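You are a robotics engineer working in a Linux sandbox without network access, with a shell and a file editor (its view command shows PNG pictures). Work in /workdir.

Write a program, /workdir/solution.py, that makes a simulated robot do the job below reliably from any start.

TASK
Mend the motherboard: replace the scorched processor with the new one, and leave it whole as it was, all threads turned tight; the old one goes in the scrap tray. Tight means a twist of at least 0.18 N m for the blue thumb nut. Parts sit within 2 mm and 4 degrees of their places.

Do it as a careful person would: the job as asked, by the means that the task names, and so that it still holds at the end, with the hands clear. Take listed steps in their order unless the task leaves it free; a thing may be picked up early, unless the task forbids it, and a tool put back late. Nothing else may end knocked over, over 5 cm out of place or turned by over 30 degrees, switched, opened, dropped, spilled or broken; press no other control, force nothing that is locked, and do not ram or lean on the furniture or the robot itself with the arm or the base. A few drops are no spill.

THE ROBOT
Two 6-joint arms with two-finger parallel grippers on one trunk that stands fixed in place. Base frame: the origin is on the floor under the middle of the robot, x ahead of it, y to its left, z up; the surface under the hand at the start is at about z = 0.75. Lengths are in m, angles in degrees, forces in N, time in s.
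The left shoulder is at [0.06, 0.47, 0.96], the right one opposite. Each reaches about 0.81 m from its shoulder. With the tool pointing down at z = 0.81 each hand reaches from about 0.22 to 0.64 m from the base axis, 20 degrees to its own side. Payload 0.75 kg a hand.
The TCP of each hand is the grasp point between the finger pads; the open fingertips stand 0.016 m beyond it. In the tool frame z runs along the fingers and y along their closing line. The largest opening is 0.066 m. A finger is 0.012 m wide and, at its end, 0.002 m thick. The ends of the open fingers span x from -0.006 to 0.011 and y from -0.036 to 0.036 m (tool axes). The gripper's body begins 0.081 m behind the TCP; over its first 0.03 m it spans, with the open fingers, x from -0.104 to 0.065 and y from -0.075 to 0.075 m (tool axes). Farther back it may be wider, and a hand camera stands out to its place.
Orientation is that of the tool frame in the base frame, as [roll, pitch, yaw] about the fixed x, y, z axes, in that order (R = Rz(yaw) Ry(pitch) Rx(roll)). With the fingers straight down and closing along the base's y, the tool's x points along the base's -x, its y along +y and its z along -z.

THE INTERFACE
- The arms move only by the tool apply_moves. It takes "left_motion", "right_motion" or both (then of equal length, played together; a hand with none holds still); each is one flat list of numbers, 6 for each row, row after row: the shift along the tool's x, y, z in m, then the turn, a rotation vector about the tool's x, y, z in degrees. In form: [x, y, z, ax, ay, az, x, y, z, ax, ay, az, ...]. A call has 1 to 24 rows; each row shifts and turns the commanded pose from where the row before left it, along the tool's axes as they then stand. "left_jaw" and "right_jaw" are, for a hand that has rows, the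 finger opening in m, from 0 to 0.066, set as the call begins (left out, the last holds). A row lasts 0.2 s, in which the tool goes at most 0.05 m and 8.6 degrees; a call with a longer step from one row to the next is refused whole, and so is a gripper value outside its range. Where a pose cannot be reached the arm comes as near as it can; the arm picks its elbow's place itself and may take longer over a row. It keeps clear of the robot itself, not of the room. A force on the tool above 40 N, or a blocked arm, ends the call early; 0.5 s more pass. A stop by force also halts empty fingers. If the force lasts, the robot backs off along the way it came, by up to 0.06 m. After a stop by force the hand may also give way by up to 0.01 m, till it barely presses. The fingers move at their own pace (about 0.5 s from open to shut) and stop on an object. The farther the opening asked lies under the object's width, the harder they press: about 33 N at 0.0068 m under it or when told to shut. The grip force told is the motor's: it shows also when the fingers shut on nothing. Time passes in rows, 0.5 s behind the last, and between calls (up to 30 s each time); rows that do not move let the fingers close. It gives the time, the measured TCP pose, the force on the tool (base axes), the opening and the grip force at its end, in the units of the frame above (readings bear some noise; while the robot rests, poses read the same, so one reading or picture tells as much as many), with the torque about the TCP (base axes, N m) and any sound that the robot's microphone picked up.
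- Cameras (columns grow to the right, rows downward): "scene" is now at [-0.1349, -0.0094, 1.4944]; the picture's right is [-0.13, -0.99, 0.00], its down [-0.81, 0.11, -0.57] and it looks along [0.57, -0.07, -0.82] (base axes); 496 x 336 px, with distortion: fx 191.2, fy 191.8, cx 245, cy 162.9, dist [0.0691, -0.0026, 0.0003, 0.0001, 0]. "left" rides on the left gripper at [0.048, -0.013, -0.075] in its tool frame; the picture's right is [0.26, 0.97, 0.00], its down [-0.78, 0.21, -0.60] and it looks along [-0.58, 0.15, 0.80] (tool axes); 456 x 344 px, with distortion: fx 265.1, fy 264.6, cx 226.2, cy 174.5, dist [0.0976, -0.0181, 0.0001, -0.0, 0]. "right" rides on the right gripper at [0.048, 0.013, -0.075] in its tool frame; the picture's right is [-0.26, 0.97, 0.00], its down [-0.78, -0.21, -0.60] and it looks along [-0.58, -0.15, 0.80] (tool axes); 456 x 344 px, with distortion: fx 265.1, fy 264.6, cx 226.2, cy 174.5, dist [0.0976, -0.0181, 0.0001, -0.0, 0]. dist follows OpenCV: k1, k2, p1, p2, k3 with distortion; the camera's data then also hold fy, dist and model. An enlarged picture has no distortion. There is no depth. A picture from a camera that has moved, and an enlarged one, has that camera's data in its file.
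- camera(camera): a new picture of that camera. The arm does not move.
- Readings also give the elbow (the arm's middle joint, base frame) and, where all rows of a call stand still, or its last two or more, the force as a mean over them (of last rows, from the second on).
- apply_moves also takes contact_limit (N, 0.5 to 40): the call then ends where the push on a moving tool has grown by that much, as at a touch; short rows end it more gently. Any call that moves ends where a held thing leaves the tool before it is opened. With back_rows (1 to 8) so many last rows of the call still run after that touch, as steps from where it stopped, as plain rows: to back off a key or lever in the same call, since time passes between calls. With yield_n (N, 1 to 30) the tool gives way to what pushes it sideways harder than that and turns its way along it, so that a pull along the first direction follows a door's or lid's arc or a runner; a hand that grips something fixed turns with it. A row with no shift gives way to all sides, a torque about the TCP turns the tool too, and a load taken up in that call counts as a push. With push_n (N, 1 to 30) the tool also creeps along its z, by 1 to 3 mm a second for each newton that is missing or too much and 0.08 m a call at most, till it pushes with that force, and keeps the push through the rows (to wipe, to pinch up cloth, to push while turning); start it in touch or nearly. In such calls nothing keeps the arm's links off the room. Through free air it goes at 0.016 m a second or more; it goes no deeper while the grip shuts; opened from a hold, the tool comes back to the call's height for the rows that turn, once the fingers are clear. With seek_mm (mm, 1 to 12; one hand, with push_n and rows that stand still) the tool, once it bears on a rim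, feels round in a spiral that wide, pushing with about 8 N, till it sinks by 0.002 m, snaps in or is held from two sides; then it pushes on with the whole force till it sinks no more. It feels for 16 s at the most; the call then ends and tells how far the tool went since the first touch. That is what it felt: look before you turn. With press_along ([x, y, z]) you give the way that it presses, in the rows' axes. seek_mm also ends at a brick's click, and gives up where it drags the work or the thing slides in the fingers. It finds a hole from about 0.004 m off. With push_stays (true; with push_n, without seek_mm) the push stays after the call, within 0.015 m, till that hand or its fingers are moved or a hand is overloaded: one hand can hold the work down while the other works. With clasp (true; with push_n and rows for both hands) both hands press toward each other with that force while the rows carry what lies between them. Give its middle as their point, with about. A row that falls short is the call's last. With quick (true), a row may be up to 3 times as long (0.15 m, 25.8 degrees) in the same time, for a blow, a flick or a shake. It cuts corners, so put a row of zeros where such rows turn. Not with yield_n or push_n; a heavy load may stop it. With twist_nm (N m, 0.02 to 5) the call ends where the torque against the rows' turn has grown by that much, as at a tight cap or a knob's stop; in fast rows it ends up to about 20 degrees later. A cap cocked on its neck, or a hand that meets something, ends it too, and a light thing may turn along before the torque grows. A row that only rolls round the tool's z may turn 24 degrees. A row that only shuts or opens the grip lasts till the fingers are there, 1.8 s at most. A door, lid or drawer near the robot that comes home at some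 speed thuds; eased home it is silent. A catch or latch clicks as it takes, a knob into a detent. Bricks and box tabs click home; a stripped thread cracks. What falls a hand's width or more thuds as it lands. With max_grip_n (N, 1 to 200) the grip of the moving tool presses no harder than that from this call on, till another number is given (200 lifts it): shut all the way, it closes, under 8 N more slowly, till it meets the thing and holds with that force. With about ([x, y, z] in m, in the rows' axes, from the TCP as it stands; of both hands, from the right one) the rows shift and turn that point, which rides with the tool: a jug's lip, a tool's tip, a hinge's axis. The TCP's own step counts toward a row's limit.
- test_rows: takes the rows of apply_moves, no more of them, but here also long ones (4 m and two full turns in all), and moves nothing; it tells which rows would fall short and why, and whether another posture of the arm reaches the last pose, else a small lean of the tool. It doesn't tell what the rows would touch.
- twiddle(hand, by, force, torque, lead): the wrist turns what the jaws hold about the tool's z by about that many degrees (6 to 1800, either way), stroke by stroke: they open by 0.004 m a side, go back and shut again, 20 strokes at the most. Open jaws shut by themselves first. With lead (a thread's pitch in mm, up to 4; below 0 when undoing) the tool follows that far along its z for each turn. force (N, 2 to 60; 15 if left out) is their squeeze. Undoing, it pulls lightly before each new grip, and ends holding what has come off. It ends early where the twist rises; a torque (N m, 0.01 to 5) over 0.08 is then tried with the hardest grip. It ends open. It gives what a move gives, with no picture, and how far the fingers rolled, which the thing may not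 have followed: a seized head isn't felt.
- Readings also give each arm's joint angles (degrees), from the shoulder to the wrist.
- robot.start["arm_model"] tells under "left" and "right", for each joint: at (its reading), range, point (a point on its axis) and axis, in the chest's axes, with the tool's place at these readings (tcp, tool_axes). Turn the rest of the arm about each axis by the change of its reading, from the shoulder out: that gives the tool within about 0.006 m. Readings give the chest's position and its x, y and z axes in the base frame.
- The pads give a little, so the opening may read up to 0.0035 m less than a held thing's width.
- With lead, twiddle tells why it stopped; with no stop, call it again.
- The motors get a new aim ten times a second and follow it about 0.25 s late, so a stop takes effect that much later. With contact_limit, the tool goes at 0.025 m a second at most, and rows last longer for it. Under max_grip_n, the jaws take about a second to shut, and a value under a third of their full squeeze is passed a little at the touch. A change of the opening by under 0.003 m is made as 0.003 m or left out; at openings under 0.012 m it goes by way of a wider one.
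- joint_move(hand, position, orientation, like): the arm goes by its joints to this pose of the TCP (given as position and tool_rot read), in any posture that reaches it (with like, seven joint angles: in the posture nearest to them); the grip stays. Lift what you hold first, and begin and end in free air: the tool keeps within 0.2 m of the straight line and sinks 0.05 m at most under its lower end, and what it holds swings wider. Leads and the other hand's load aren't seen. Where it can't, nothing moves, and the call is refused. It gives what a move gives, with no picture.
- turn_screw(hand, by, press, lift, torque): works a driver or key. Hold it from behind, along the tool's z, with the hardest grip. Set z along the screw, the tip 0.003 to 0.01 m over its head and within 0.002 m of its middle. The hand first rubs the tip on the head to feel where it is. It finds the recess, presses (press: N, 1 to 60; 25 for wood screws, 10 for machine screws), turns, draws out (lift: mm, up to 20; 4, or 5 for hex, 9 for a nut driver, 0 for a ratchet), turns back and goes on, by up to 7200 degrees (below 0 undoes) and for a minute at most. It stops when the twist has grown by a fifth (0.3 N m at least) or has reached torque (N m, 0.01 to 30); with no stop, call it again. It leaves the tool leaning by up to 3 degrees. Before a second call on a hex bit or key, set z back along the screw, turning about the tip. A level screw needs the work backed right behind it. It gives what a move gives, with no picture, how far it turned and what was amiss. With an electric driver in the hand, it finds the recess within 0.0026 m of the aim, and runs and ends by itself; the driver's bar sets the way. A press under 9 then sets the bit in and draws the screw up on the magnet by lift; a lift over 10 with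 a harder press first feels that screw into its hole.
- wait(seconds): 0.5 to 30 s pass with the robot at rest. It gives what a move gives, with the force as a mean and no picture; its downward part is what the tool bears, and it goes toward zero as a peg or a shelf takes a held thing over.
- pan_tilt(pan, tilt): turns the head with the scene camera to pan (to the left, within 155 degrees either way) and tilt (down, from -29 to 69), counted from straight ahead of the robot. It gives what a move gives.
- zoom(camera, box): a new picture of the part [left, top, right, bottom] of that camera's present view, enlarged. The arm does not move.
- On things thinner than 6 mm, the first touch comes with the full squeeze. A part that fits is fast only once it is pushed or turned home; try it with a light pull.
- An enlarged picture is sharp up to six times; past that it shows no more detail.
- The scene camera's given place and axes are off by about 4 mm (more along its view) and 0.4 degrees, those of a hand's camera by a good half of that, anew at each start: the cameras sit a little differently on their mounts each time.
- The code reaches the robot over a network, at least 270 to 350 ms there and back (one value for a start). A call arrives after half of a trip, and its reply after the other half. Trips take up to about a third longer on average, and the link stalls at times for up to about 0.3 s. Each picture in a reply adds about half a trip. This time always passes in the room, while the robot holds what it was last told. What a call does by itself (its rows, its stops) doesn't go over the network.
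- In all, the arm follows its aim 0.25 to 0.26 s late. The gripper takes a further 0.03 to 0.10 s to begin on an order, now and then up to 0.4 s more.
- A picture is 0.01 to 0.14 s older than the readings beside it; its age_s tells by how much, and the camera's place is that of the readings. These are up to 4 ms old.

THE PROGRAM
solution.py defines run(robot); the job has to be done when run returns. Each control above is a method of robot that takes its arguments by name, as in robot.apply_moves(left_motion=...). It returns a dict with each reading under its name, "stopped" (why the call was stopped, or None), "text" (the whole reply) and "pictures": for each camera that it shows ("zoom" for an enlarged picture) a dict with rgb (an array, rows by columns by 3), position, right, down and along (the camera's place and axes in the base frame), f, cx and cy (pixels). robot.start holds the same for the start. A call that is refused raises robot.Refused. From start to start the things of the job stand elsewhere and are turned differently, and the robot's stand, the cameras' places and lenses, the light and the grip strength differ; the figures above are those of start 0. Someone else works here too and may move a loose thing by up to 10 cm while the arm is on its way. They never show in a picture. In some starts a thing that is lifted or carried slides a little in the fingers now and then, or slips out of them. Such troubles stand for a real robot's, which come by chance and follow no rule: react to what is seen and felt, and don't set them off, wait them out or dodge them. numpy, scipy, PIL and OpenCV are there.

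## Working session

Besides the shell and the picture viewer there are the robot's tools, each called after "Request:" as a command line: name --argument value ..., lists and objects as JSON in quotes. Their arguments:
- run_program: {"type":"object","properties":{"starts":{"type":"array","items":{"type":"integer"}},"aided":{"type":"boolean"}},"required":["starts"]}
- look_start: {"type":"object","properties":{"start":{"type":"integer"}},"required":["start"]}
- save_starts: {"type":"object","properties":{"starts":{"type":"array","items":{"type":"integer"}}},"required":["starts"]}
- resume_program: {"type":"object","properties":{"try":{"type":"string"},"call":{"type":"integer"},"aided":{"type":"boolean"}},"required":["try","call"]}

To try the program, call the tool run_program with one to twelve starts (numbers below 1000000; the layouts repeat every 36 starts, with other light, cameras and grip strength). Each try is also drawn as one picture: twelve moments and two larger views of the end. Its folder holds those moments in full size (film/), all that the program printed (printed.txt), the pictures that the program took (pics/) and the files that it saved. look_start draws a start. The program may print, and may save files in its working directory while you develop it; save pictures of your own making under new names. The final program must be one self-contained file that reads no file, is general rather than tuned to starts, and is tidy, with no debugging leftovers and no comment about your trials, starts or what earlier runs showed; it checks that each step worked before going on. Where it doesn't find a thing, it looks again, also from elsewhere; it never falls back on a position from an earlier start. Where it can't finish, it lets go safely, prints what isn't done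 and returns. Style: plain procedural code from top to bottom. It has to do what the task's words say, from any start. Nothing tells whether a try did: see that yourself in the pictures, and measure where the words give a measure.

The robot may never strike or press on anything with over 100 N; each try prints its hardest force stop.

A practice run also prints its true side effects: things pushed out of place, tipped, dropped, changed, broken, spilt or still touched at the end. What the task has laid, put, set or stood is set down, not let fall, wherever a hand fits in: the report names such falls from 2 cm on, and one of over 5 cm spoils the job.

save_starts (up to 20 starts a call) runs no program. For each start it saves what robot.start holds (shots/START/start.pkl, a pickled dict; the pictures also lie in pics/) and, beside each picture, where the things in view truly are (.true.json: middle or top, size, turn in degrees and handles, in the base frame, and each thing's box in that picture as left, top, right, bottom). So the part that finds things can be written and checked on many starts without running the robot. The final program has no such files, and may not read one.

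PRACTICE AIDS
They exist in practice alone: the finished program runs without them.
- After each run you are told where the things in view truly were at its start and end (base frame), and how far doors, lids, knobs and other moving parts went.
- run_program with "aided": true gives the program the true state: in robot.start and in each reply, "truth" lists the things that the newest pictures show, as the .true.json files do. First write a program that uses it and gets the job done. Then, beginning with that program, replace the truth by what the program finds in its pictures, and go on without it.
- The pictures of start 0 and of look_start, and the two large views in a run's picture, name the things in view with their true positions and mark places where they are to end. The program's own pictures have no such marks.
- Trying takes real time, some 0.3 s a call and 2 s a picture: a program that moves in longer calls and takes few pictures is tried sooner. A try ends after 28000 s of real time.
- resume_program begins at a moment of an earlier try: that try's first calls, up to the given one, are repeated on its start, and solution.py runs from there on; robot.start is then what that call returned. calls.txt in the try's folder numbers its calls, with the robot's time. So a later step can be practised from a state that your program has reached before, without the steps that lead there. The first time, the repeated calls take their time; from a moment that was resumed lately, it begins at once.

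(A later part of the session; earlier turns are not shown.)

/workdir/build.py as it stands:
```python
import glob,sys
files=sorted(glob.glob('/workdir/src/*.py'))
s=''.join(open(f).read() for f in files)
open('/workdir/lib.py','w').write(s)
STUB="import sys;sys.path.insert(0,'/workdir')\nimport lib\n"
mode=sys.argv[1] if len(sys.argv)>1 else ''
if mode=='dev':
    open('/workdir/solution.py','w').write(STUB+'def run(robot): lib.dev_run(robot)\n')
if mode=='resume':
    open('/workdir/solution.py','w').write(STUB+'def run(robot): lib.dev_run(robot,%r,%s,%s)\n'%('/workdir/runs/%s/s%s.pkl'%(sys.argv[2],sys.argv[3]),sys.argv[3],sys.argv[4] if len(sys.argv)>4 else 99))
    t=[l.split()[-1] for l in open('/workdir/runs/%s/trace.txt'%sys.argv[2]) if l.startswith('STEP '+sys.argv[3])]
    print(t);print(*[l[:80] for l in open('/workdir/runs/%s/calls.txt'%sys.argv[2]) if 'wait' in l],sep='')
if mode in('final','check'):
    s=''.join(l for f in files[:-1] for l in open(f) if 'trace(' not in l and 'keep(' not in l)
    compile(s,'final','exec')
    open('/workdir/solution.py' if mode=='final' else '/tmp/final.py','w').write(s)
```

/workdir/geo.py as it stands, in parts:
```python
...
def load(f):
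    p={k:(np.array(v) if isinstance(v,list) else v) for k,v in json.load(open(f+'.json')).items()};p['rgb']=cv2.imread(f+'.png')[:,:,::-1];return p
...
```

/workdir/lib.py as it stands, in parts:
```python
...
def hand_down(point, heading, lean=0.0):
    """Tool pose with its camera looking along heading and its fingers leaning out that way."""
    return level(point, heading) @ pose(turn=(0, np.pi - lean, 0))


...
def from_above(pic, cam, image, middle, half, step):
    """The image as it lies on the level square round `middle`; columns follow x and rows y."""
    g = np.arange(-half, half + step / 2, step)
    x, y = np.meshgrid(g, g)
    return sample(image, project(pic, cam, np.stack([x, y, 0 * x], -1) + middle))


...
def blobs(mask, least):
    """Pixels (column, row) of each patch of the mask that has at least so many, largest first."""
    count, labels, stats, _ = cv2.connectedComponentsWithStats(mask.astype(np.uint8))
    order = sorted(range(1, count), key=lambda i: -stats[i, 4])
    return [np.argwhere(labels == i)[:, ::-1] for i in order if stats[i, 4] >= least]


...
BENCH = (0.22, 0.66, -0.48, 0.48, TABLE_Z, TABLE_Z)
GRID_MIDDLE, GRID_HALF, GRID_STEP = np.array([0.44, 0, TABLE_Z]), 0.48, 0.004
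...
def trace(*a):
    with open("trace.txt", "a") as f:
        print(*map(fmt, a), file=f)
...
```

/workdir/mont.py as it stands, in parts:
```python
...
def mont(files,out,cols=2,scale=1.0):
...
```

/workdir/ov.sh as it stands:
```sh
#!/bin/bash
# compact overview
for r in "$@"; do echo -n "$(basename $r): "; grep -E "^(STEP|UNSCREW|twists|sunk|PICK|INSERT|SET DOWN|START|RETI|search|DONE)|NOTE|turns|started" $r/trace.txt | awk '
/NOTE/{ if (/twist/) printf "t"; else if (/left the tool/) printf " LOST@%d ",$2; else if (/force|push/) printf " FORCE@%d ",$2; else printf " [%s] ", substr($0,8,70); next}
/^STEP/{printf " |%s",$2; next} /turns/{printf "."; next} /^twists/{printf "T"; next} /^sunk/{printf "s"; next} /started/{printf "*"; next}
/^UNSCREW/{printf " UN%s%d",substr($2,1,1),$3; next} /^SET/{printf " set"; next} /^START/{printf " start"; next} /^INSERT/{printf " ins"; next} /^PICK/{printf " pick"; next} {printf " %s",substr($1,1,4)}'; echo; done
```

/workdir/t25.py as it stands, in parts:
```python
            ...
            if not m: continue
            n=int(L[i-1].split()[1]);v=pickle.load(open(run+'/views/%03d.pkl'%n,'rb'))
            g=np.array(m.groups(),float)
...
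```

Request:
run_program --starts '[181,184,185,187,188,189,194,196,197,198,201,191]'

```text
start 181: the program ran to its end; ended at 1288 s after 664 calls; force stops 0; side effects: none; picture: runs/045_start181/film.png
truly, at the start (base frame, m): returned motherboard middle [0.428, -0.093, 0.772], turned -79.0 degrees; new processor middle [0.479, 0.147, 0.762], turned 70.0 degrees; heat sink middle [0.433, -0.092, 0.797], turned -79.0 degrees; blue thumb nut middle [0.42, -0.027, 0.794], turned -79.0 degrees; blue thumb nut middle [0.445, -0.157, 0.794], turned -79.0 degrees; scrap tray top [0.494, -0.322, 0.754], turned -71.0 degrees; processor holder middle [0.425, 0.15, 0.76], turned -87.0 degrees; scrap tray middle [0.494, -0.322, 0.761], turned -71.0 degrees; processor change leaflet middle [0.699, -0.069, 0.883], turned -91.0 degrees
truly, at the end (base frame, m): returned motherboard middle [0.427, -0.093, 0.772], turned -79.0 degrees; new processor middle [0.432, -0.092, 0.777], turned -79.0 degrees; heat sink middle [0.432, -0.093, 0.797], turned -79.0 degrees; blue thumb nut middle [0.42, -0.027, 0.794], turned 134.0 degrees; blue thumb nut middle [0.444, -0.157, 0.794], turned 131.0 degrees; scorched processor middle [0.491, -0.321, 0.756], turned 19.0 degrees; scrap tray top [0.494, -0.322, 0.754], turned -71.0 degrees; scrap tray middle [0.494, -0.322, 0.761], turned -71.0 degrees

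start 184: the program ran to its end; ended at 1296 s after 712 calls; force stops 0; side effects: none; picture: runs/045_start184/film.png
truly, at the start (base frame, m): returned motherboard middle [0.413, 0.104, 0.772], turned -51.0 degrees; new processor middle [0.485, 0.312, 0.757], turned 90.0 degrees; heat sink middle [0.417, 0.107, 0.797], turned -51.0 degrees; blue thumb nut middle [0.375, 0.158, 0.794], turned -51.0 degrees; blue thumb nut middle [0.459, 0.056, 0.794], turned -51.0 degrees; scrap tray top [0.483, -0.155, 0.754], turned -109.0 degrees; processor holder middle [0.411, 0.339, 0.76], turned -76.0 degrees; scrap tray middle [0.483, -0.155, 0.761], turned -109.0 degrees; processor change leaflet middle [0.709, 0.146, 0.883], turned -92.0 degrees
truly, at the end (base frame, m): returned motherboard middle [0.413, 0.104, 0.772], turned -51.0 degrees; heat sink middle [0.418, 0.107, 0.797], turned -51.0 degrees; blue thumb nut middle [0.375, 0.158, 0.794], turned 170.0 degrees; blue thumb nut middle [0.459, 0.056, 0.794], turned 152.0 degrees; scorched processor middle [0.478, -0.156, 0.756], turned 37.0 degrees; scrap tray top [0.483, -0.155, 0.754], turned -109.0 degrees; processor holder middle [0.411, 0.339, 0.76], turned -76.0 degrees

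start 185: the program ran to its end; ended at 1446 s after 753 calls; force stops 0; side effects: none; picture: runs/045_start185/film.png
truly, at the start (base frame, m): returned motherboard middle [0.404, 0.051, 0.772], turned -82.0 degrees; new processor middle [0.476, 0.241, 0.769], turned 97.0 degrees; heat sink middle [0.409, 0.052, 0.797], turned -82.0 degrees; blue thumb nut middle [0.399, 0.117, 0.794], turned -82.0 degrees; blue thumb nut middle [0.418, -0.013, 0.794], turned -82.0 degrees; scrap tray top [0.524, -0.206, 0.754], turned -75.0 degrees; scrap tray middle [0.524, -0.206, 0.761], turned -75.0 degrees; processor holder middle [0.479, 0.275, 0.76], turned -97.0 degrees
truly, at the end (base frame, m): returned motherboard middle [0.403, 0.05, 0.772], turned -82.0 degrees; heat sink middle [0.408, 0.051, 0.797], turned -82.0 degrees; blue thumb nut middle [0.399, 0.117, 0.794], turned 136.0 degrees; blue thumb nut middle [0.417, -0.014, 0.794], turned 57.0 degrees; scorched processor middle [0.52, -0.206, 0.756], turned 27.0 degrees; scrap tray top [0.524, -0.206, 0.754], turned -75.0 degrees

start 187: the program ran to its end; ended at 1320 s after 686 calls; force stops 0; side effects: none; picture: runs/045_start187/film.png
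truly, at the start (base frame, m): returned motherboard middle [0.391, 0.01, 0.772], turned -90.0 degrees; new processor middle [0.417, 0.256, 0.759], turned -29.0 degrees; heat sink middle [0.396, 0.01, 0.797], turned -90.0 degrees; blue thumb nut middle [0.396, 0.076, 0.794], turned -90.0 degrees; blue thumb nut middle [0.395, -0.056, 0.794], turned -90.0 degrees; scrap tray top [0.463, -0.208, 0.754], turned -96.0 degrees; processor holder middle [0.447, 0.301, 0.76], turned -102.0 degrees; scrap tray middle [0.463, -0.208, 0.761], turned -96.0 degrees; processor change leaflet middle [0.705, -0.057, 0.883], turned -79.0 degrees
truly, at the end (base frame, m): returned motherboard middle [0.39, 0.01, 0.772], turned -91.0 degrees; heat sink middle [0.396, 0.01, 0.797], turned -91.0 degrees; blue thumb nut middle [0.396, 0.076, 0.794], turned 107.0 degrees; blue thumb nut middle [0.394, -0.056, 0.794], turned 116.0 degrees; scorched processor middle [0.464, -0.209, 0.756], turned 32.0 degrees; scrap tray top [0.462, -0.208, 0.754], turned -96.0 degrees; processor holder middle [0.447, 0.301, 0.76], turned -102.0 degrees

start 188: the program ran to its end; ended at 1631 s after 817 calls; force stops 0; side effects: none; picture: runs/045_start188/film.png
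truly, at the start (base frame, m): returned motherboard middle [0.407, 0.029, 0.772], turned -61.0 degrees; new processor middle [0.405, 0.284, 0.766], turned -176.0 degrees; heat sink middle [0.412, 0.032, 0.797], turned -61.0 degrees; blue thumb nut middle [0.379, 0.09, 0.794], turned -61.0 degrees; blue thumb nut middle [0.444, -0.026, 0.794], turned -61.0 degrees; scrap tray top [0.519, -0.257, 0.754], turned -79.0 degrees; scrap tray middle [0.519, -0.257, 0.761], turned -79.0 degrees; processor holder middle [0.426, 0.247, 0.76], turned -82.0 degrees; processor change leaflet middle [0.727, 0.093, 0.883], turned -103.0 degrees
truly, at the end (base frame, m): returned motherboard middle [0.406, 0.028, 0.772], turned -62.0 degrees; heat sink middle [0.411, 0.03, 0.797], turned -61.0 degrees; blue thumb nut middle [0.379, 0.088, 0.794], turned 143.0 degrees; blue thumb nut middle [0.442, -0.028, 0.794], turned -156.0 degrees; scorched processor middle [0.515, -0.258, 0.756], turned 24.0 degrees; scrap tray top [0.519, -0.257, 0.754], turned -79.0 degrees

start 189: the program ran to its end; ended at 1372 s after 720 calls; force stops 0; side effects: none; picture: runs/045_start189/film.png
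truly, at the start (base frame, m): returned motherboard middle [0.407, 0.029, 0.772], turned -89.0 degrees; new processor middle [0.438, 0.248, 0.759], turned 162.0 degrees; heat sink middle [0.412, 0.029, 0.797], turned -89.0 degrees; blue thumb nut middle [0.41, 0.095, 0.794], turned -89.0 degrees; blue thumb nut middle [0.413, -0.037, 0.794], turned -89.0 degrees; scrap tray top [0.531, -0.192, 0.754], turned -97.0 degrees; scrap tray middle [0.531, -0.192, 0.761], turned -97.0 degrees; processor holder middle [0.457, 0.297, 0.76], turned -81.0 degrees
truly, at the end (base frame, m): returned motherboard middle [0.407, 0.029, 0.772], turned -89.0 degrees; heat sink middle [0.412, 0.03, 0.797], turned -89.0 degrees; blue thumb nut middle [0.41, 0.095, 0.794], turned 110.0 degrees; blue thumb nut middle [0.413, -0.037, 0.794], turned 114.0 degrees; scorched processor middle [0.53, -0.193, 0.756], turned 30.0 degrees; scrap tray top [0.531, -0.192, 0.754], turned -97.0 degrees; processor holder middle [0.457, 0.297, 0.76], turned -81.0 degrees

start 194: the program ran to its end; ended at 1233 s after 624 calls; force stops 0; side effects: none; picture: runs/045_start194/film.png
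truly, at the start (base frame, m): returned motherboard middle [0.425, -0.02, 0.772], turned -78.0 degrees; new processor middle [0.392, 0.207, 0.757], turned 69.0 degrees; heat sink middle [0.43, -0.019, 0.797], turned -78.0 degrees; blue thumb nut middle [0.416, 0.045, 0.794], turned -78.0 degrees; blue thumb nut middle [0.443, -0.084, 0.794], turned -78.0 degrees; scrap tray top [0.482, -0.251, 0.754], turned -102.0 degrees; processor holder middle [0.457, 0.214, 0.76], turned -98.0 degrees; scrap tray middle [0.482, -0.251, 0.761], turned -102.0 degrees
truly, at the end (base frame, m): returned motherboard middle [0.424, -0.02, 0.772], turned -78.0 degrees; heat sink middle [0.429, -0.02, 0.797], turned -78.0 degrees; blue thumb nut middle [0.416, 0.045, 0.794], turned 132.0 degrees; blue thumb nut middle [0.443, -0.084, 0.794], turned 139.0 degrees; scorched processor middle [0.48, -0.25, 0.756], turned 27.0 degrees; scrap tray top [0.482, -0.251, 0.754], turned -102.0 degrees

start 196: the program ran to its end; ended at 1393 s after 748 calls; force stops 0; side effects: none; picture: runs/045_start196/film.png
truly, at the start (base frame, m): returned motherboard middle [0.397, -0.008, 0.772], turned -102.0 degrees; new processor middle [0.539, 0.207, 0.765], turned -35.0 degrees; heat sink middle [0.402, -0.009, 0.797], turned -102.0 degrees; blue thumb nut middle [0.416, 0.055, 0.794], turned -102.0 degrees; blue thumb nut middle [0.388, -0.074, 0.794], turned -102.0 degrees; scrap tray top [0.558, -0.232, 0.754], turned -92.0 degrees; scrap tray middle [0.558, -0.232, 0.761], turned -92.0 degrees; processor holder middle [0.495, 0.195, 0.76], turned -90.0 degrees; processor change leaflet middle [0.773, -0.129, 0.883], turned -91.0 degrees
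truly, at the end (base frame, m): returned motherboard middle [0.396, -0.008, 0.772], turned -102.0 degrees; heat sink middle [0.402, -0.009, 0.797], turned -102.0 degrees; blue thumb nut middle [0.415, 0.055, 0.794], turned 75.0 degrees; blue thumb nut middle [0.387, -0.074, 0.794], turned 117.0 degrees; scorched processor middle [0.556, -0.233, 0.756], turned 26.0 degrees; scrap tray top [0.558, -0.232, 0.754], turned -92.0 degrees

start 197: the program ran to its end; ended at 1421 s after 737 calls; force stops 1, the hardest at 40 N; side effects: none; picture: runs/045_start197/film.png
truly, at the start (base frame, m): returned motherboard middle [0.415, 0.04, 0.772], turned -106.0 degrees; new processor middle [0.478, 0.213, 0.764], turned 39.0 degrees; heat sink middle [0.42, 0.039, 0.797], turned -106.0 degrees; blue thumb nut middle [0.438, 0.103, 0.794], turned -106.0 degrees; blue thumb nut middle [0.402, -0.024, 0.794], turned -106.0 degrees; scrap tray top [0.464, -0.26, 0.754], turned -106.0 degrees; processor holder middle [0.434, 0.245, 0.76], turned -94.0 degrees; scrap tray middle [0.464, -0.26, 0.761], turned -106.0 degrees; processor change leaflet middle [0.715, 0.073, 0.883], turned -74.0 degrees
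truly, at the end (base frame, m): returned motherboard middle [0.415, 0.041, 0.772], turned -106.0 degrees; new processor middle [0.42, 0.039, 0.777], turned -106.0 degrees; heat sink middle [0.419, 0.039, 0.797], turned -106.0 degrees; blue thumb nut middle [0.437, 0.103, 0.794], turned 113.0 degrees; blue thumb nut middle [0.401, -0.024, 0.794], turned 118.0 degrees; scorched processor middle [0.459, -0.261, 0.756], turned 29.0 degrees; scrap tray top [0.464, -0.26, 0.754], turned -106.0 degrees

start 198: the program ran to its end; ended at 1356 s after 700 calls; force stops 0; side effects: none; picture: runs/045_start198/film.png
truly, at the start (base frame, m): returned motherboard middle [0.415, 0.082, 0.772], turned -120.0 degrees; new processor middle [0.43, 0.317, 0.759], turned -114.0 degrees; heat sink middle [0.42, 0.079, 0.797], turned -120.0 degrees; blue thumb nut middle [0.453, 0.136, 0.794], turned -120.0 degrees; blue thumb nut middle [0.387, 0.022, 0.794], turned -120.0 degrees; scrap tray top [0.528, -0.192, 0.754], turned -108.0 degrees; processor holder middle [0.473, 0.299, 0.76], turned -97.0 degrees; scrap tray middle [0.528, -0.192, 0.761], turned -108.0 degrees
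truly, at the end (base frame, m): returned motherboard middle [0.415, 0.082, 0.772], turned -120.0 degrees; heat sink middle [0.42, 0.079, 0.797], turned -120.0 degrees; blue thumb nut middle [0.453, 0.136, 0.794], turned 71.0 degrees; blue thumb nut middle [0.386, 0.022, 0.794], turned 102.0 degrees; scorched processor middle [0.527, -0.196, 0.756], turned 30.0 degrees; scrap tray top [0.528, -0.192, 0.754], turned -108.0 degrees; processor holder middle [0.473, 0.299, 0.76], turned -97.0 degrees

start 201: the program ran to its end; ended at 2163 s after 1048 calls; force stops 2, the hardest at 40 N; side effects: none; picture: runs/045_start201/film.png
truly, at the start (base frame, m): returned motherboard middle [0.495, 0.064, 0.772], turned -115.0 degrees; new processor middle [0.482, 0.314, 0.771], turned -169.0 degrees; heat sink middle [0.5, 0.062, 0.797], turned -115.0 degrees; blue thumb nut middle [0.528, 0.122, 0.794], turned -115.0 degrees; blue thumb nut middle [0.471, 0.003, 0.794], turned -115.0 degrees; scrap tray top [0.555, -0.202, 0.754], turned -103.0 degrees; scrap tray middle [0.555, -0.202, 0.761], turned -103.0 degrees; processor holder middle [0.485, 0.302, 0.76], turned -93.0 degrees
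truly, at the end (base frame, m): returned motherboard middle [0.492, 0.068, 0.772], turned -116.0 degrees; heat sink middle [0.496, 0.067, 0.797], turned -116.0 degrees; blue thumb nut middle [0.525, 0.125, 0.794], turned 138.0 degrees; blue thumb nut middle [0.468, 0.006, 0.794], turned 87.0 degrees; scorched processor middle [0.553, -0.206, 0.756], turned 28.0 degrees; scrap tray top [0.555, -0.202, 0.754], turned -103.0 degrees

start 191: the program ran to its end; ended at 1806 s after 908 calls; force stops 0; side effects: none; picture: runs/045_start191/film.png
truly, at the start (base frame, m): returned motherboard middle [0.529, -0.114, 0.772], turned -81.0 degrees; new processor middle [0.481, 0.084, 0.759], turned 130.0 degrees; heat sink middle [0.534, -0.114, 0.797], turned -81.0 degrees; blue thumb nut middle [0.524, -0.048, 0.794], turned -81.0 degrees; blue thumb nut middle [0.544, -0.179, 0.794], turned -81.0 degrees; scrap tray top [0.577, -0.345, 0.754], turned -104.0 degrees; processor holder middle [0.516, 0.091, 0.76], turned -73.0 degrees; scrap tray middle [0.577, -0.345, 0.761], turned -104.0 degrees
truly, at the end (base frame, m): returned motherboard middle [0.528, -0.115, 0.772], turned -81.0 degrees; new processor middle [0.533, -0.114, 0.777], turned -81.0 degrees; heat sink middle [0.533, -0.115, 0.797], turned -81.0 degrees; blue thumb nut middle [0.522, -0.049, 0.794], turned 54.0 degrees; blue thumb nut middle [0.543, -0.179, 0.794], turned 109.0 degrees; scorched processor middle [0.576, -0.346, 0.756], turned 13.0 degrees; scrap tray top [0.577, -0.345, 0.754], turned -104.0 degrees
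```

```bash
cd /workdir; cp solution.py /workdir/final_045.txt; cat runs/045*/printed.txt | head; for s in 197 201; do grep -v -E "(apply_moves|camera|zoom)$" runs/045_start$s/calls.txt | tr '\n' ';' | sed 's/ s joint_move/j/g'; echo; done; ls runs/045_start197/pics | wc -l; ls runs/045_start197/pics | tail -3
```

```text
1 0.9j;8 12.6j;15 25.7 s pan_tilt;16 27.0 s wait;21 30.4j;27 43.4j;35 59.6j;102 218.1j;168 376.8j;208 442.6j;248 519.9j;253 533.0j;291 598.0j;303 620.6j;322 654.6j;326 660.9j;361 722.4j;408 803.3j;448 868.2j;595 1147.0j;
1 0.9j;8 13.5j;15 25.7 s pan_tilt;16 27.0 s wait;21 30.2j;27 43.5j;35 58.9j;152 361.6j;323 753.9j;362 816.6j;400 886.5j;405 899.1j;444 966.2j;478 1022.9j;526 1105.3j;584 1198.0j;786 1628.7j;827 1704.4j;
376
795_right.png
796_zoom.json
796_zoom.png
```

View /workdir/runs/045_start197/film.png

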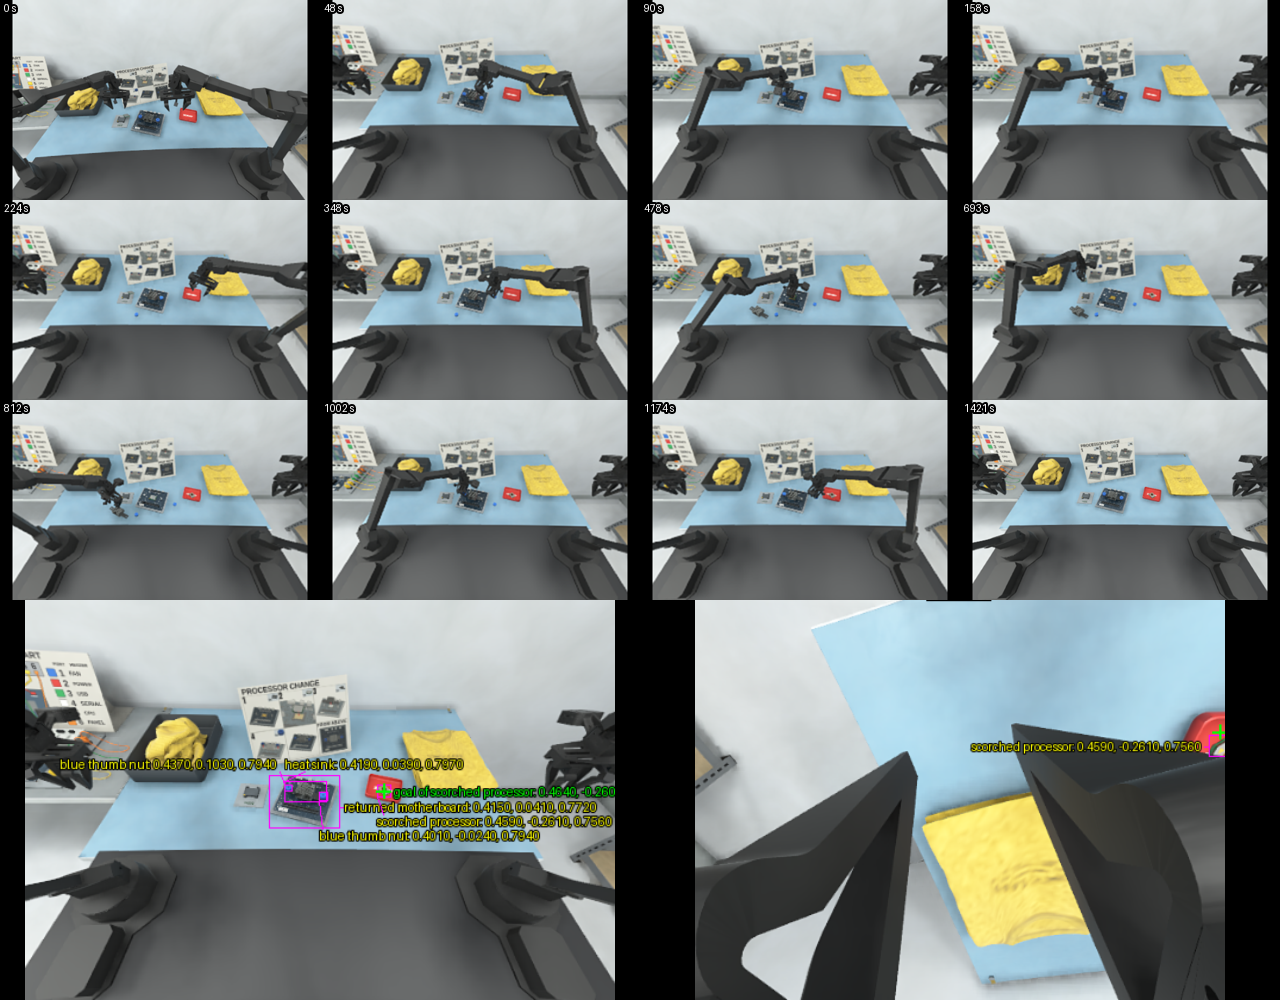

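```bash
cd /workdir && sed -n '288,328p' runs/045_start197/calls.txt | sed 's/ s apply_moves/m/; s/ s joint_move/J/; s/ s camera/C/; s/ s zoom/Z/' | tr '\n' ';'; echo; echo; sed -n '805,832p' runs/045_start201/calls.txt | sed 's/ s apply_moves/m/; s/ s joint_move/J/; s/ s camera/C/; s/ s zoom/Z/' | tr '\n' ';'; python3 - <<'EOF'
import json,glob,numpy as np
for f in sorted(glob.glob('runs/045_start197/pics/3[0-6]*.json')):
    j=json.load(open(f));print(f.split('/')[-1][:-5],np.round(j['position'],3),end='; ')
EOF
```

```text
288 595.5Z;289 596.1Z;290 596.6Z;291 598.0J;292 601.9m;293 603.0m;294 603.4C;295 606.7m;296 607.8m;297 610.9m;298 611.3Z;299 614.4m;300 618.4m;301 618.8Z;302 619.3Z;303 620.6J;304 624.5m;305 625.6m;306 625.9C;307 629.0m;308 630.3m;309 633.8m;310 634.1Z;311 636.2m;312 637.8m;313 638.2Z;314 640.5m;315 642.5m;316 644.1m;317 645.9m;318 647.7m;319 649.6m;320 649.9Z;321 653.5m;322 654.6J;323 658.7m;324 659.0Z;325 659.6Z;326 660.9J;327 664.7m;328 665.9m;

805 1669.8m;806 1672.1m;807 1672.4C;808 1676.2m;809 1676.6C;810 1677.4Z;811 1679.2m;812 1679.5C;813 1681.7m;814 1683.3m;815 1685.0m;816 1686.6m;817 1688.3m;818 1689.9m;819 1691.4m;820 1691.7C;821 1692.5Z;822 1695.6m;823 1697.3m;824 1699.3m;825 1700.7m;826 1703.4m;827 1704.4J;828 1706.9m;829 1707.9m;830 1708.3C;831 1711.2m;832 1711.5C;300_zoom [0.234 0.014 0.867]; 302_zoom [0.229 0.014 0.858]; 310_zoom [0.23  0.015 0.842]; 315_zoom [0.23  0.015 0.928]; 317_right [ 0.411 -0.274  0.931]; 319_right [ 0.413 -0.271  0.863]; 320_zoom [ 0.413 -0.271  0.863]; 325_zoom [ 0.411 -0.273  0.845]; 331_zoom [-0.131  0.     1.498]; 332_zoom [-0.131  0.     1.498]; 333_zoom [-0.131  0.     1.498]; 334_zoom [-0.131  0.     1.498]; 335_zoom [-0.131  0.     1.498]; 339_left [0.422 0.227 0.943]; 343_zoom [0.472 0.242 0.884];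 346_zoom [-0.131  0.     1.498]; 347_zoom [-0.131  0.     1.498]; 352_left [0.42  0.226 0.941]; 356_zoom [0.487 0.243 0.864]; 359_zoom [0.488 0.24  0.859]; 366_zoom [0.493 0.236 0.841]; 
```

```bash
cd /workdir && python3 build.py dev && python3 - <<'EOF'
import cv2,mont
mont.mont([cv2.imread('runs/045_start197/pics/%s.png'%n) for n in ('339_left','343_zoom','352_left','356_zoom','359_zoom','366_zoom')],'pics/m1.png',3,0.8)
EOF
```

```text
(no output)
```

View /workdir/pics/m1.png

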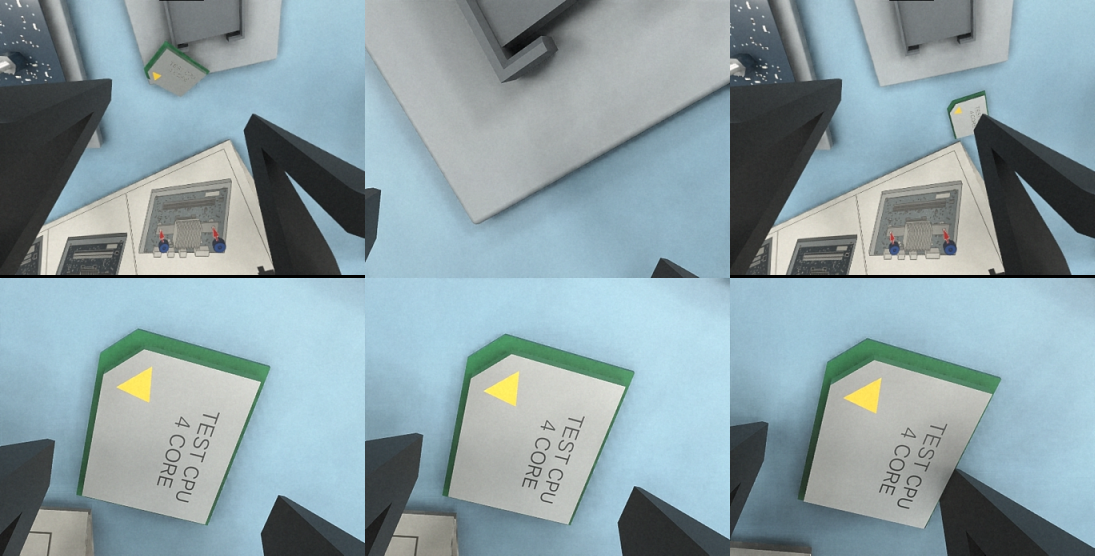

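Request:
run_program --starts '[197,201,237]'

```text
start 197: the program ran to its end; ended at 1386 s after 723 calls; force stops 0; side effects: none; picture: runs/046_start197/film.png
truly, at the start (base frame, m): returned motherboard middle [0.415, 0.04, 0.772], turned -106.0 degrees; new processor middle [0.478, 0.213, 0.764], turned 39.0 degrees; heat sink middle [0.42, 0.039, 0.797], turned -106.0 degrees; blue thumb nut middle [0.438, 0.103, 0.794], turned -106.0 degrees; blue thumb nut middle [0.402, -0.024, 0.794], turned -106.0 degrees; scrap tray top [0.464, -0.26, 0.754], turned -106.0 degrees; processor holder middle [0.434, 0.245, 0.76], turned -94.0 degrees; scrap tray middle [0.464, -0.26, 0.761], turned -106.0 degrees; processor change leaflet middle [0.715, 0.073, 0.883], turned -74.0 degrees
truly, at the end (base frame, m): returned motherboard middle [0.415, 0.04, 0.772], turned -106.0 degrees; new processor middle [0.42, 0.039, 0.777], turned -106.0 degrees; heat sink middle [0.42, 0.04, 0.797], turned -106.0 degrees; blue thumb nut middle [0.438, 0.102, 0.794], turned 112.0 degrees; blue thumb nut middle [0.401, -0.024, 0.794], turned 118.0 degrees; scorched processor middle [0.458, -0.263, 0.756], turned 28.0 degrees; scrap tray top [0.464, -0.26, 0.754], turned -106.0 degrees

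start 201: the program ran to its end; ended at 2123 s after 1015 calls; force stops 0; side effects: none; picture: runs/046_start201/film.png
truly, at the start (base frame, m): returned motherboard middle [0.495, 0.064, 0.772], turned -115.0 degrees; new processor middle [0.482, 0.314, 0.771], turned -169.0 degrees; heat sink middle [0.5, 0.062, 0.797], turned -115.0 degrees; blue thumb nut middle [0.528, 0.122, 0.794], turned -115.0 degrees; blue thumb nut middle [0.471, 0.003, 0.794], turned -115.0 degrees; scrap tray top [0.555, -0.202, 0.754], turned -103.0 degrees; scrap tray middle [0.555, -0.202, 0.761], turned -103.0 degrees; processor holder middle [0.485, 0.302, 0.76], turned -93.0 degrees
truly, at the end (base frame, m): returned motherboard middle [0.493, 0.067, 0.772], turned -115.0 degrees; heat sink middle [0.497, 0.066, 0.797], turned -115.0 degrees; blue thumb nut middle [0.525, 0.125, 0.794], turned 49.0 degrees; blue thumb nut middle [0.469, 0.005, 0.794], turned 85.0 degrees; scorched processor middle [0.552, -0.206, 0.756], turned 28.0 degrees; scrap tray top [0.555, -0.202, 0.754], turned -103.0 degrees

start 237: the program ran to its end; ended at 2187 s after 1053 calls; force stops 0; side effects: none; picture: runs/046_start237/film.png
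truly, at the start (base frame, m): returned motherboard middle [0.495, 0.064, 0.772], turned -115.0 degrees; new processor middle [0.482, 0.314, 0.771], turned -169.0 degrees; heat sink middle [0.5, 0.062, 0.797], turned -115.0 degrees; blue thumb nut middle [0.528, 0.122, 0.794], turned -115.0 degrees; blue thumb nut middle [0.471, 0.003, 0.794], turned -115.0 degrees; scrap tray top [0.555, -0.202, 0.754], turned -103.0 degrees; processor holder middle [0.485, 0.302, 0.76], turned -93.0 degrees; scrap tray middle [0.555, -0.202, 0.761], turned -103.0 degrees
truly, at the end (base frame, m): returned motherboard middle [0.492, 0.067, 0.772], turned -116.0 degrees; heat sink middle [0.496, 0.065, 0.797], turned -116.0 degrees; blue thumb nut middle [0.525, 0.125, 0.794], turned 34.0 degrees; blue thumb nut middle [0.468, 0.006, 0.794], turned -82.0 degrees; scorched processor middle [0.55, -0.202, 0.756], turned 29.0 degrees; scrap tray top [0.555, -0.202, 0.754], turned -103.0 degrees
```

```bash
cd /workdir && ./ov.sh runs/046*; sed -n '/^STEP 4/,/^INSERT/p' runs/046_start197/trace.txt | grep -v -E "^(view|board|look)" | sed -E 's/ +/ /g; s/board <[^>]*>//; s/new processor//' | cut -c1-140 | sed -n 6,26p; cat > solution.py <<'EOF'
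def run(robot):
    print([l for l in robot.start["text"].split("\n") if not l.startswith(("right","chest","head","left_e"))])
EOF
```

```text
046_start197:  |0 |1 UNl1........ set UNr1........ set |2 pick set |3 pick set pick set |4 pick set pick ins |5 pick ins |6 pick starts*.......T pick starts*.......T DONE
046_start201:  |0 |1 UNl13................. set UNl25......................... set |2 pick set |3 pick set pick set |4 pick set pick ins |5 pick ins |6 pick starts*...............T pick starts*........................T DONE
046_start237:  |0 |1 UNl13................. set UNl25......................... set |2 pick set |3 pick set pick set |4 pick set pick ins |5 pick ins |6 pick starts*...............T pick pick starts*........................T DONE
steer [-0.0 -0.3 0.1|-0.1 -0.1 0.1] [ 0.24 -0.05 0.17] 601.4
see  0.972 <487.7 219.2 762.6 yaw 36.4 tilt 26.4>  hand [ 8.57 0.49 29.17]
steer [0.2 -0.7 0.1|-0.1 -0.0 -0.1] [ 0.53 -0.45 -0.69] 603.9
see  0.958 <487.7 219.1 762.1 yaw 36.4 tilt 26.2>  hand [ 3.13 -0.18 17.55]
steer [-0.1 -0.4 2.0|0.1 0.1 -0.1] [ 0.41 0.66 -0.5 ] 606.2
steer [-0.0 0.1 0.2|0.3 -0.0 -0.0] [-0.12 0.17 -0.08] 607.9
steer [0.8 -1.1 0.9|-0.3 -0.2 -0.1] [ 0.67 -0.76 -0.82] 609.6
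steer [0.7 -0.8 0.6|-0.2 -0.1 -0.1] [ 0.42 -0.64 -0.7 ] 611.2
probe 4.4 -> 5.0 [486.74 219.76 760.35]
see  0.8252 <487.9 218.6 762.4 yaw 36.3 tilt 26.1>  hand [-1.32 -0.43 -2.2 ]
 shut t 615.3 [-187.66 4.92 760.54] aim-read [ 1.56 6.72 13.34] roll -27 F [1.0, -1.8, 0.0] [0.15, 0.09, -0.05] 0.0437 33.3 
see  0.6783 <489.3 219.4 843.7 yaw 36.4 tilt 25.2>  hand [-1.32 0.16 -2.4 ]
spot 8.651 <540.0 344.0 750.0 yaw 60.0 tilt 0.0>
SET DOWN  <540.0 344.0 750.0 yaw 60.0 tilt 0.0>
steer [0.2 0.6 0.2|-0.0 -0.3 0.4] [-1.06 -0.04 2.05] 628.2
see  0.8261 <539.8 343.4 770.8 yaw 59.7 tilt 0.4>  hand [-1.3 0.15 -2.36]
steer [1.0 -0.2 0.9|-0.0 -0.1 0.0] [-0.09 -0.66 0.18] 631.2
probe 5.0 -> 2.3 [538.12 344.51 753.21]
probe 5.0 -> -0.4 [538.75 344. 753.61]
see  0.8246 <539.5 343.8 756.2 yaw 60.3 tilt 0.1>  hand [-1.3 0.14 -2.36]
probe 0.0 -> 0.0 [538.75 343.9 753.61]
```

Request:
resume_program --try "045_start197" --call 319

```text
start 197: the program ran to its end; ended at 650 s after 0 calls; force stops 1, the hardest at 40 N; side effects: rework leaflet is still touched; picture: runs/047_start197/film.png
truly, at the start (base frame, m): returned motherboard middle [0.415, 0.04, 0.772], turned -106.0 degrees; new processor middle [0.478, 0.213, 0.764], turned 39.0 degrees; heat sink middle [0.42, 0.039, 0.797], turned -106.0 degrees; blue thumb nut middle [0.438, 0.103, 0.794], turned -106.0 degrees; blue thumb nut middle [0.402, -0.024, 0.794], turned -106.0 degrees; scrap tray top [0.464, -0.26, 0.754], turned -106.0 degrees; processor holder middle [0.434, 0.245, 0.76], turned -94.0 degrees; scrap tray middle [0.464, -0.26, 0.761], turned -106.0 degrees; processor change leaflet middle [0.715, 0.073, 0.883], turned -74.0 degrees
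truly, at the end (base frame, m): returned motherboard middle [0.415, 0.04, 0.772], turned -106.0 degrees; new processor middle [0.539, 0.262, 0.752], turned 4.0 degrees; heat sink middle [0.305, 0.272, 0.767], turned -120.0 degrees; blue thumb nut middle [0.285, 0.148, 0.757], turned -30.0 degrees; blue thumb nut middle [0.372, -0.121, 0.757], turned -18.0 degrees; scorched processor middle [0.459, -0.261, 0.756], turned 29.0 degrees; scrap tray top [0.464, -0.26, 0.754], turned -106.0 degrees; processor holder middle [0.434, 0.245, 0.76], turned -94.0 degrees; processor change leaflet middle [0.723, 0.073, 0.883], turned -76.0 degrees; laundry tote middle [0.665, 0.575, 0.787], turned -90.0 degrees; yellow t-shirt middle [0.662, 0.58, 0.793], its own corners (two of the hem, then the upper outer ends) [[0.54, 0.591, 0.756], [0.678, 0.597, 0.755], [0.553, 0.481, 0.758], [0.583, 0.647, 0.755]], the middle of its top edge [0.795, 0.556, 0.763], 13% lying open
['time_s: 649.6', 'left_position: [0.5475, 0.2528, 0.7697]', 'left_tool_rot: [179.8, 6.0, -175.0]', 'left_ft_force: [0.8, -0.6, -0.9]', 'left_ft_torque: [-0.14, -0.52, 0.13]', 'left_grip_width: 0.0471', 'left_grip_force: 0.0', 'left_joint angles: [25.2, 46.6, 0.0, 74.4, -3.8, 54.0, 32.3]', "left joints allow a turn about the tool's z of: [200.0, -140.0]", 'stops so far: 1, the hardest at 40 N']
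```

```bash
cd /workdir && cat > t27.py <<'EOF'
from lib import *
import glob,json,mont
seen={}
for f in glob.glob('shots/*/pics/*.true.json'):
    j=json.load(open(f)); j=j if isinstance(j,list) else j.get('things',j)
    for t in j:
        if 'leaflet' in t['name']: seen[(int(f.split('/')[1])%36,t['name'])]=t
for k in sorted(seen)[:3]: print(k,{a:b for a,b in seen[k].items() if a not in('box','name')})
out=[];done=set()
for run in sorted(glob.glob('runs/04[036]*')+glob.glob('runs/03[78]*')):
    lay=int(run.split('start')[1])%36
    if lay in done: continue
    done.add(lay)
    L=open(run+'/trace.txt').read().split('\n');i=[k for k,l in enumerate(L) if l.startswith('STEP 4')][0]
    n=[int(l.split()[1]) for l in L[i:] if l.startswith('view')][1]
    view=pickle.load(open(run+'/views/%03d.pkl'%n,'rb'))
    top = from_above(view["pic"], view["cam"], np.float32(view["pic"]["rgb"]), GRID_MIDDLE, GRID_HALF, GRID_STEP)
    places = GRID_MIDDLE[:2] - GRID_HALF + GRID_STEP * np.dstack(np.indices(top.shape[:2])[::-1])
    inside = ((places > [BENCH[0], BENCH[2]]) & (places < [0.6, BENCH[3]])).all(2)
    light, tint = top[..., 2], (top[..., 2] - top[..., 0]) / (top[..., 2] + 30)
    usual = np.percentile(tint[inside], 60)
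    white=(places[...,0]>0.56)&(light>0.62*np.median(light[inside]))&(np.abs(tint)<0.55*usual)
    white=cv2.morphologyEx(cv2.morphologyEx(np.uint8(white),cv2.MORPH_CLOSE,np.ones((3,3))),cv2.MORPH_OPEN,np.ones((2,2)))
    b=blobs(white,100)
    im=np.uint8(top[...,::-1]).copy()
    if b: cv2.polylines(im,[cv2.convexHull(np.int32(b[0]))],True,(0,0,255))
    im=np.ascontiguousarray(im[:,110:225].transpose(1,0,2)[::-1,::-1]);cv2.putText(im,str(lay),(3,110),0,.4,(0,0,0));out.append(im)
mont.mont(out,'pics/m1.png',6,1)
EOF
python3 t27.py
```

```text
(1, 'processor change leaflet') {'centre': [0.699, -0.069, 0.883], 'size': [0.42, 0.193, 0.265], 'yaw': -91.0, 'tilt': 0, 'foot_top_z': [0.75, 1.015]}
(2, 'processor change leaflet') {'centre': [0.759, 0.104, 0.883], 'size': [0.42, 0.193, 0.265], 'yaw': -81.0, 'tilt': 0, 'foot_top_z': [0.75, 1.015]}
(3, 'processor change leaflet') {'centre': [0.665, -0.128, 0.883], 'size': [0.42, 0.193, 0.265], 'yaw': -79.0, 'tilt': 0, 'foot_top_z': [0.75, 1.015]}
```

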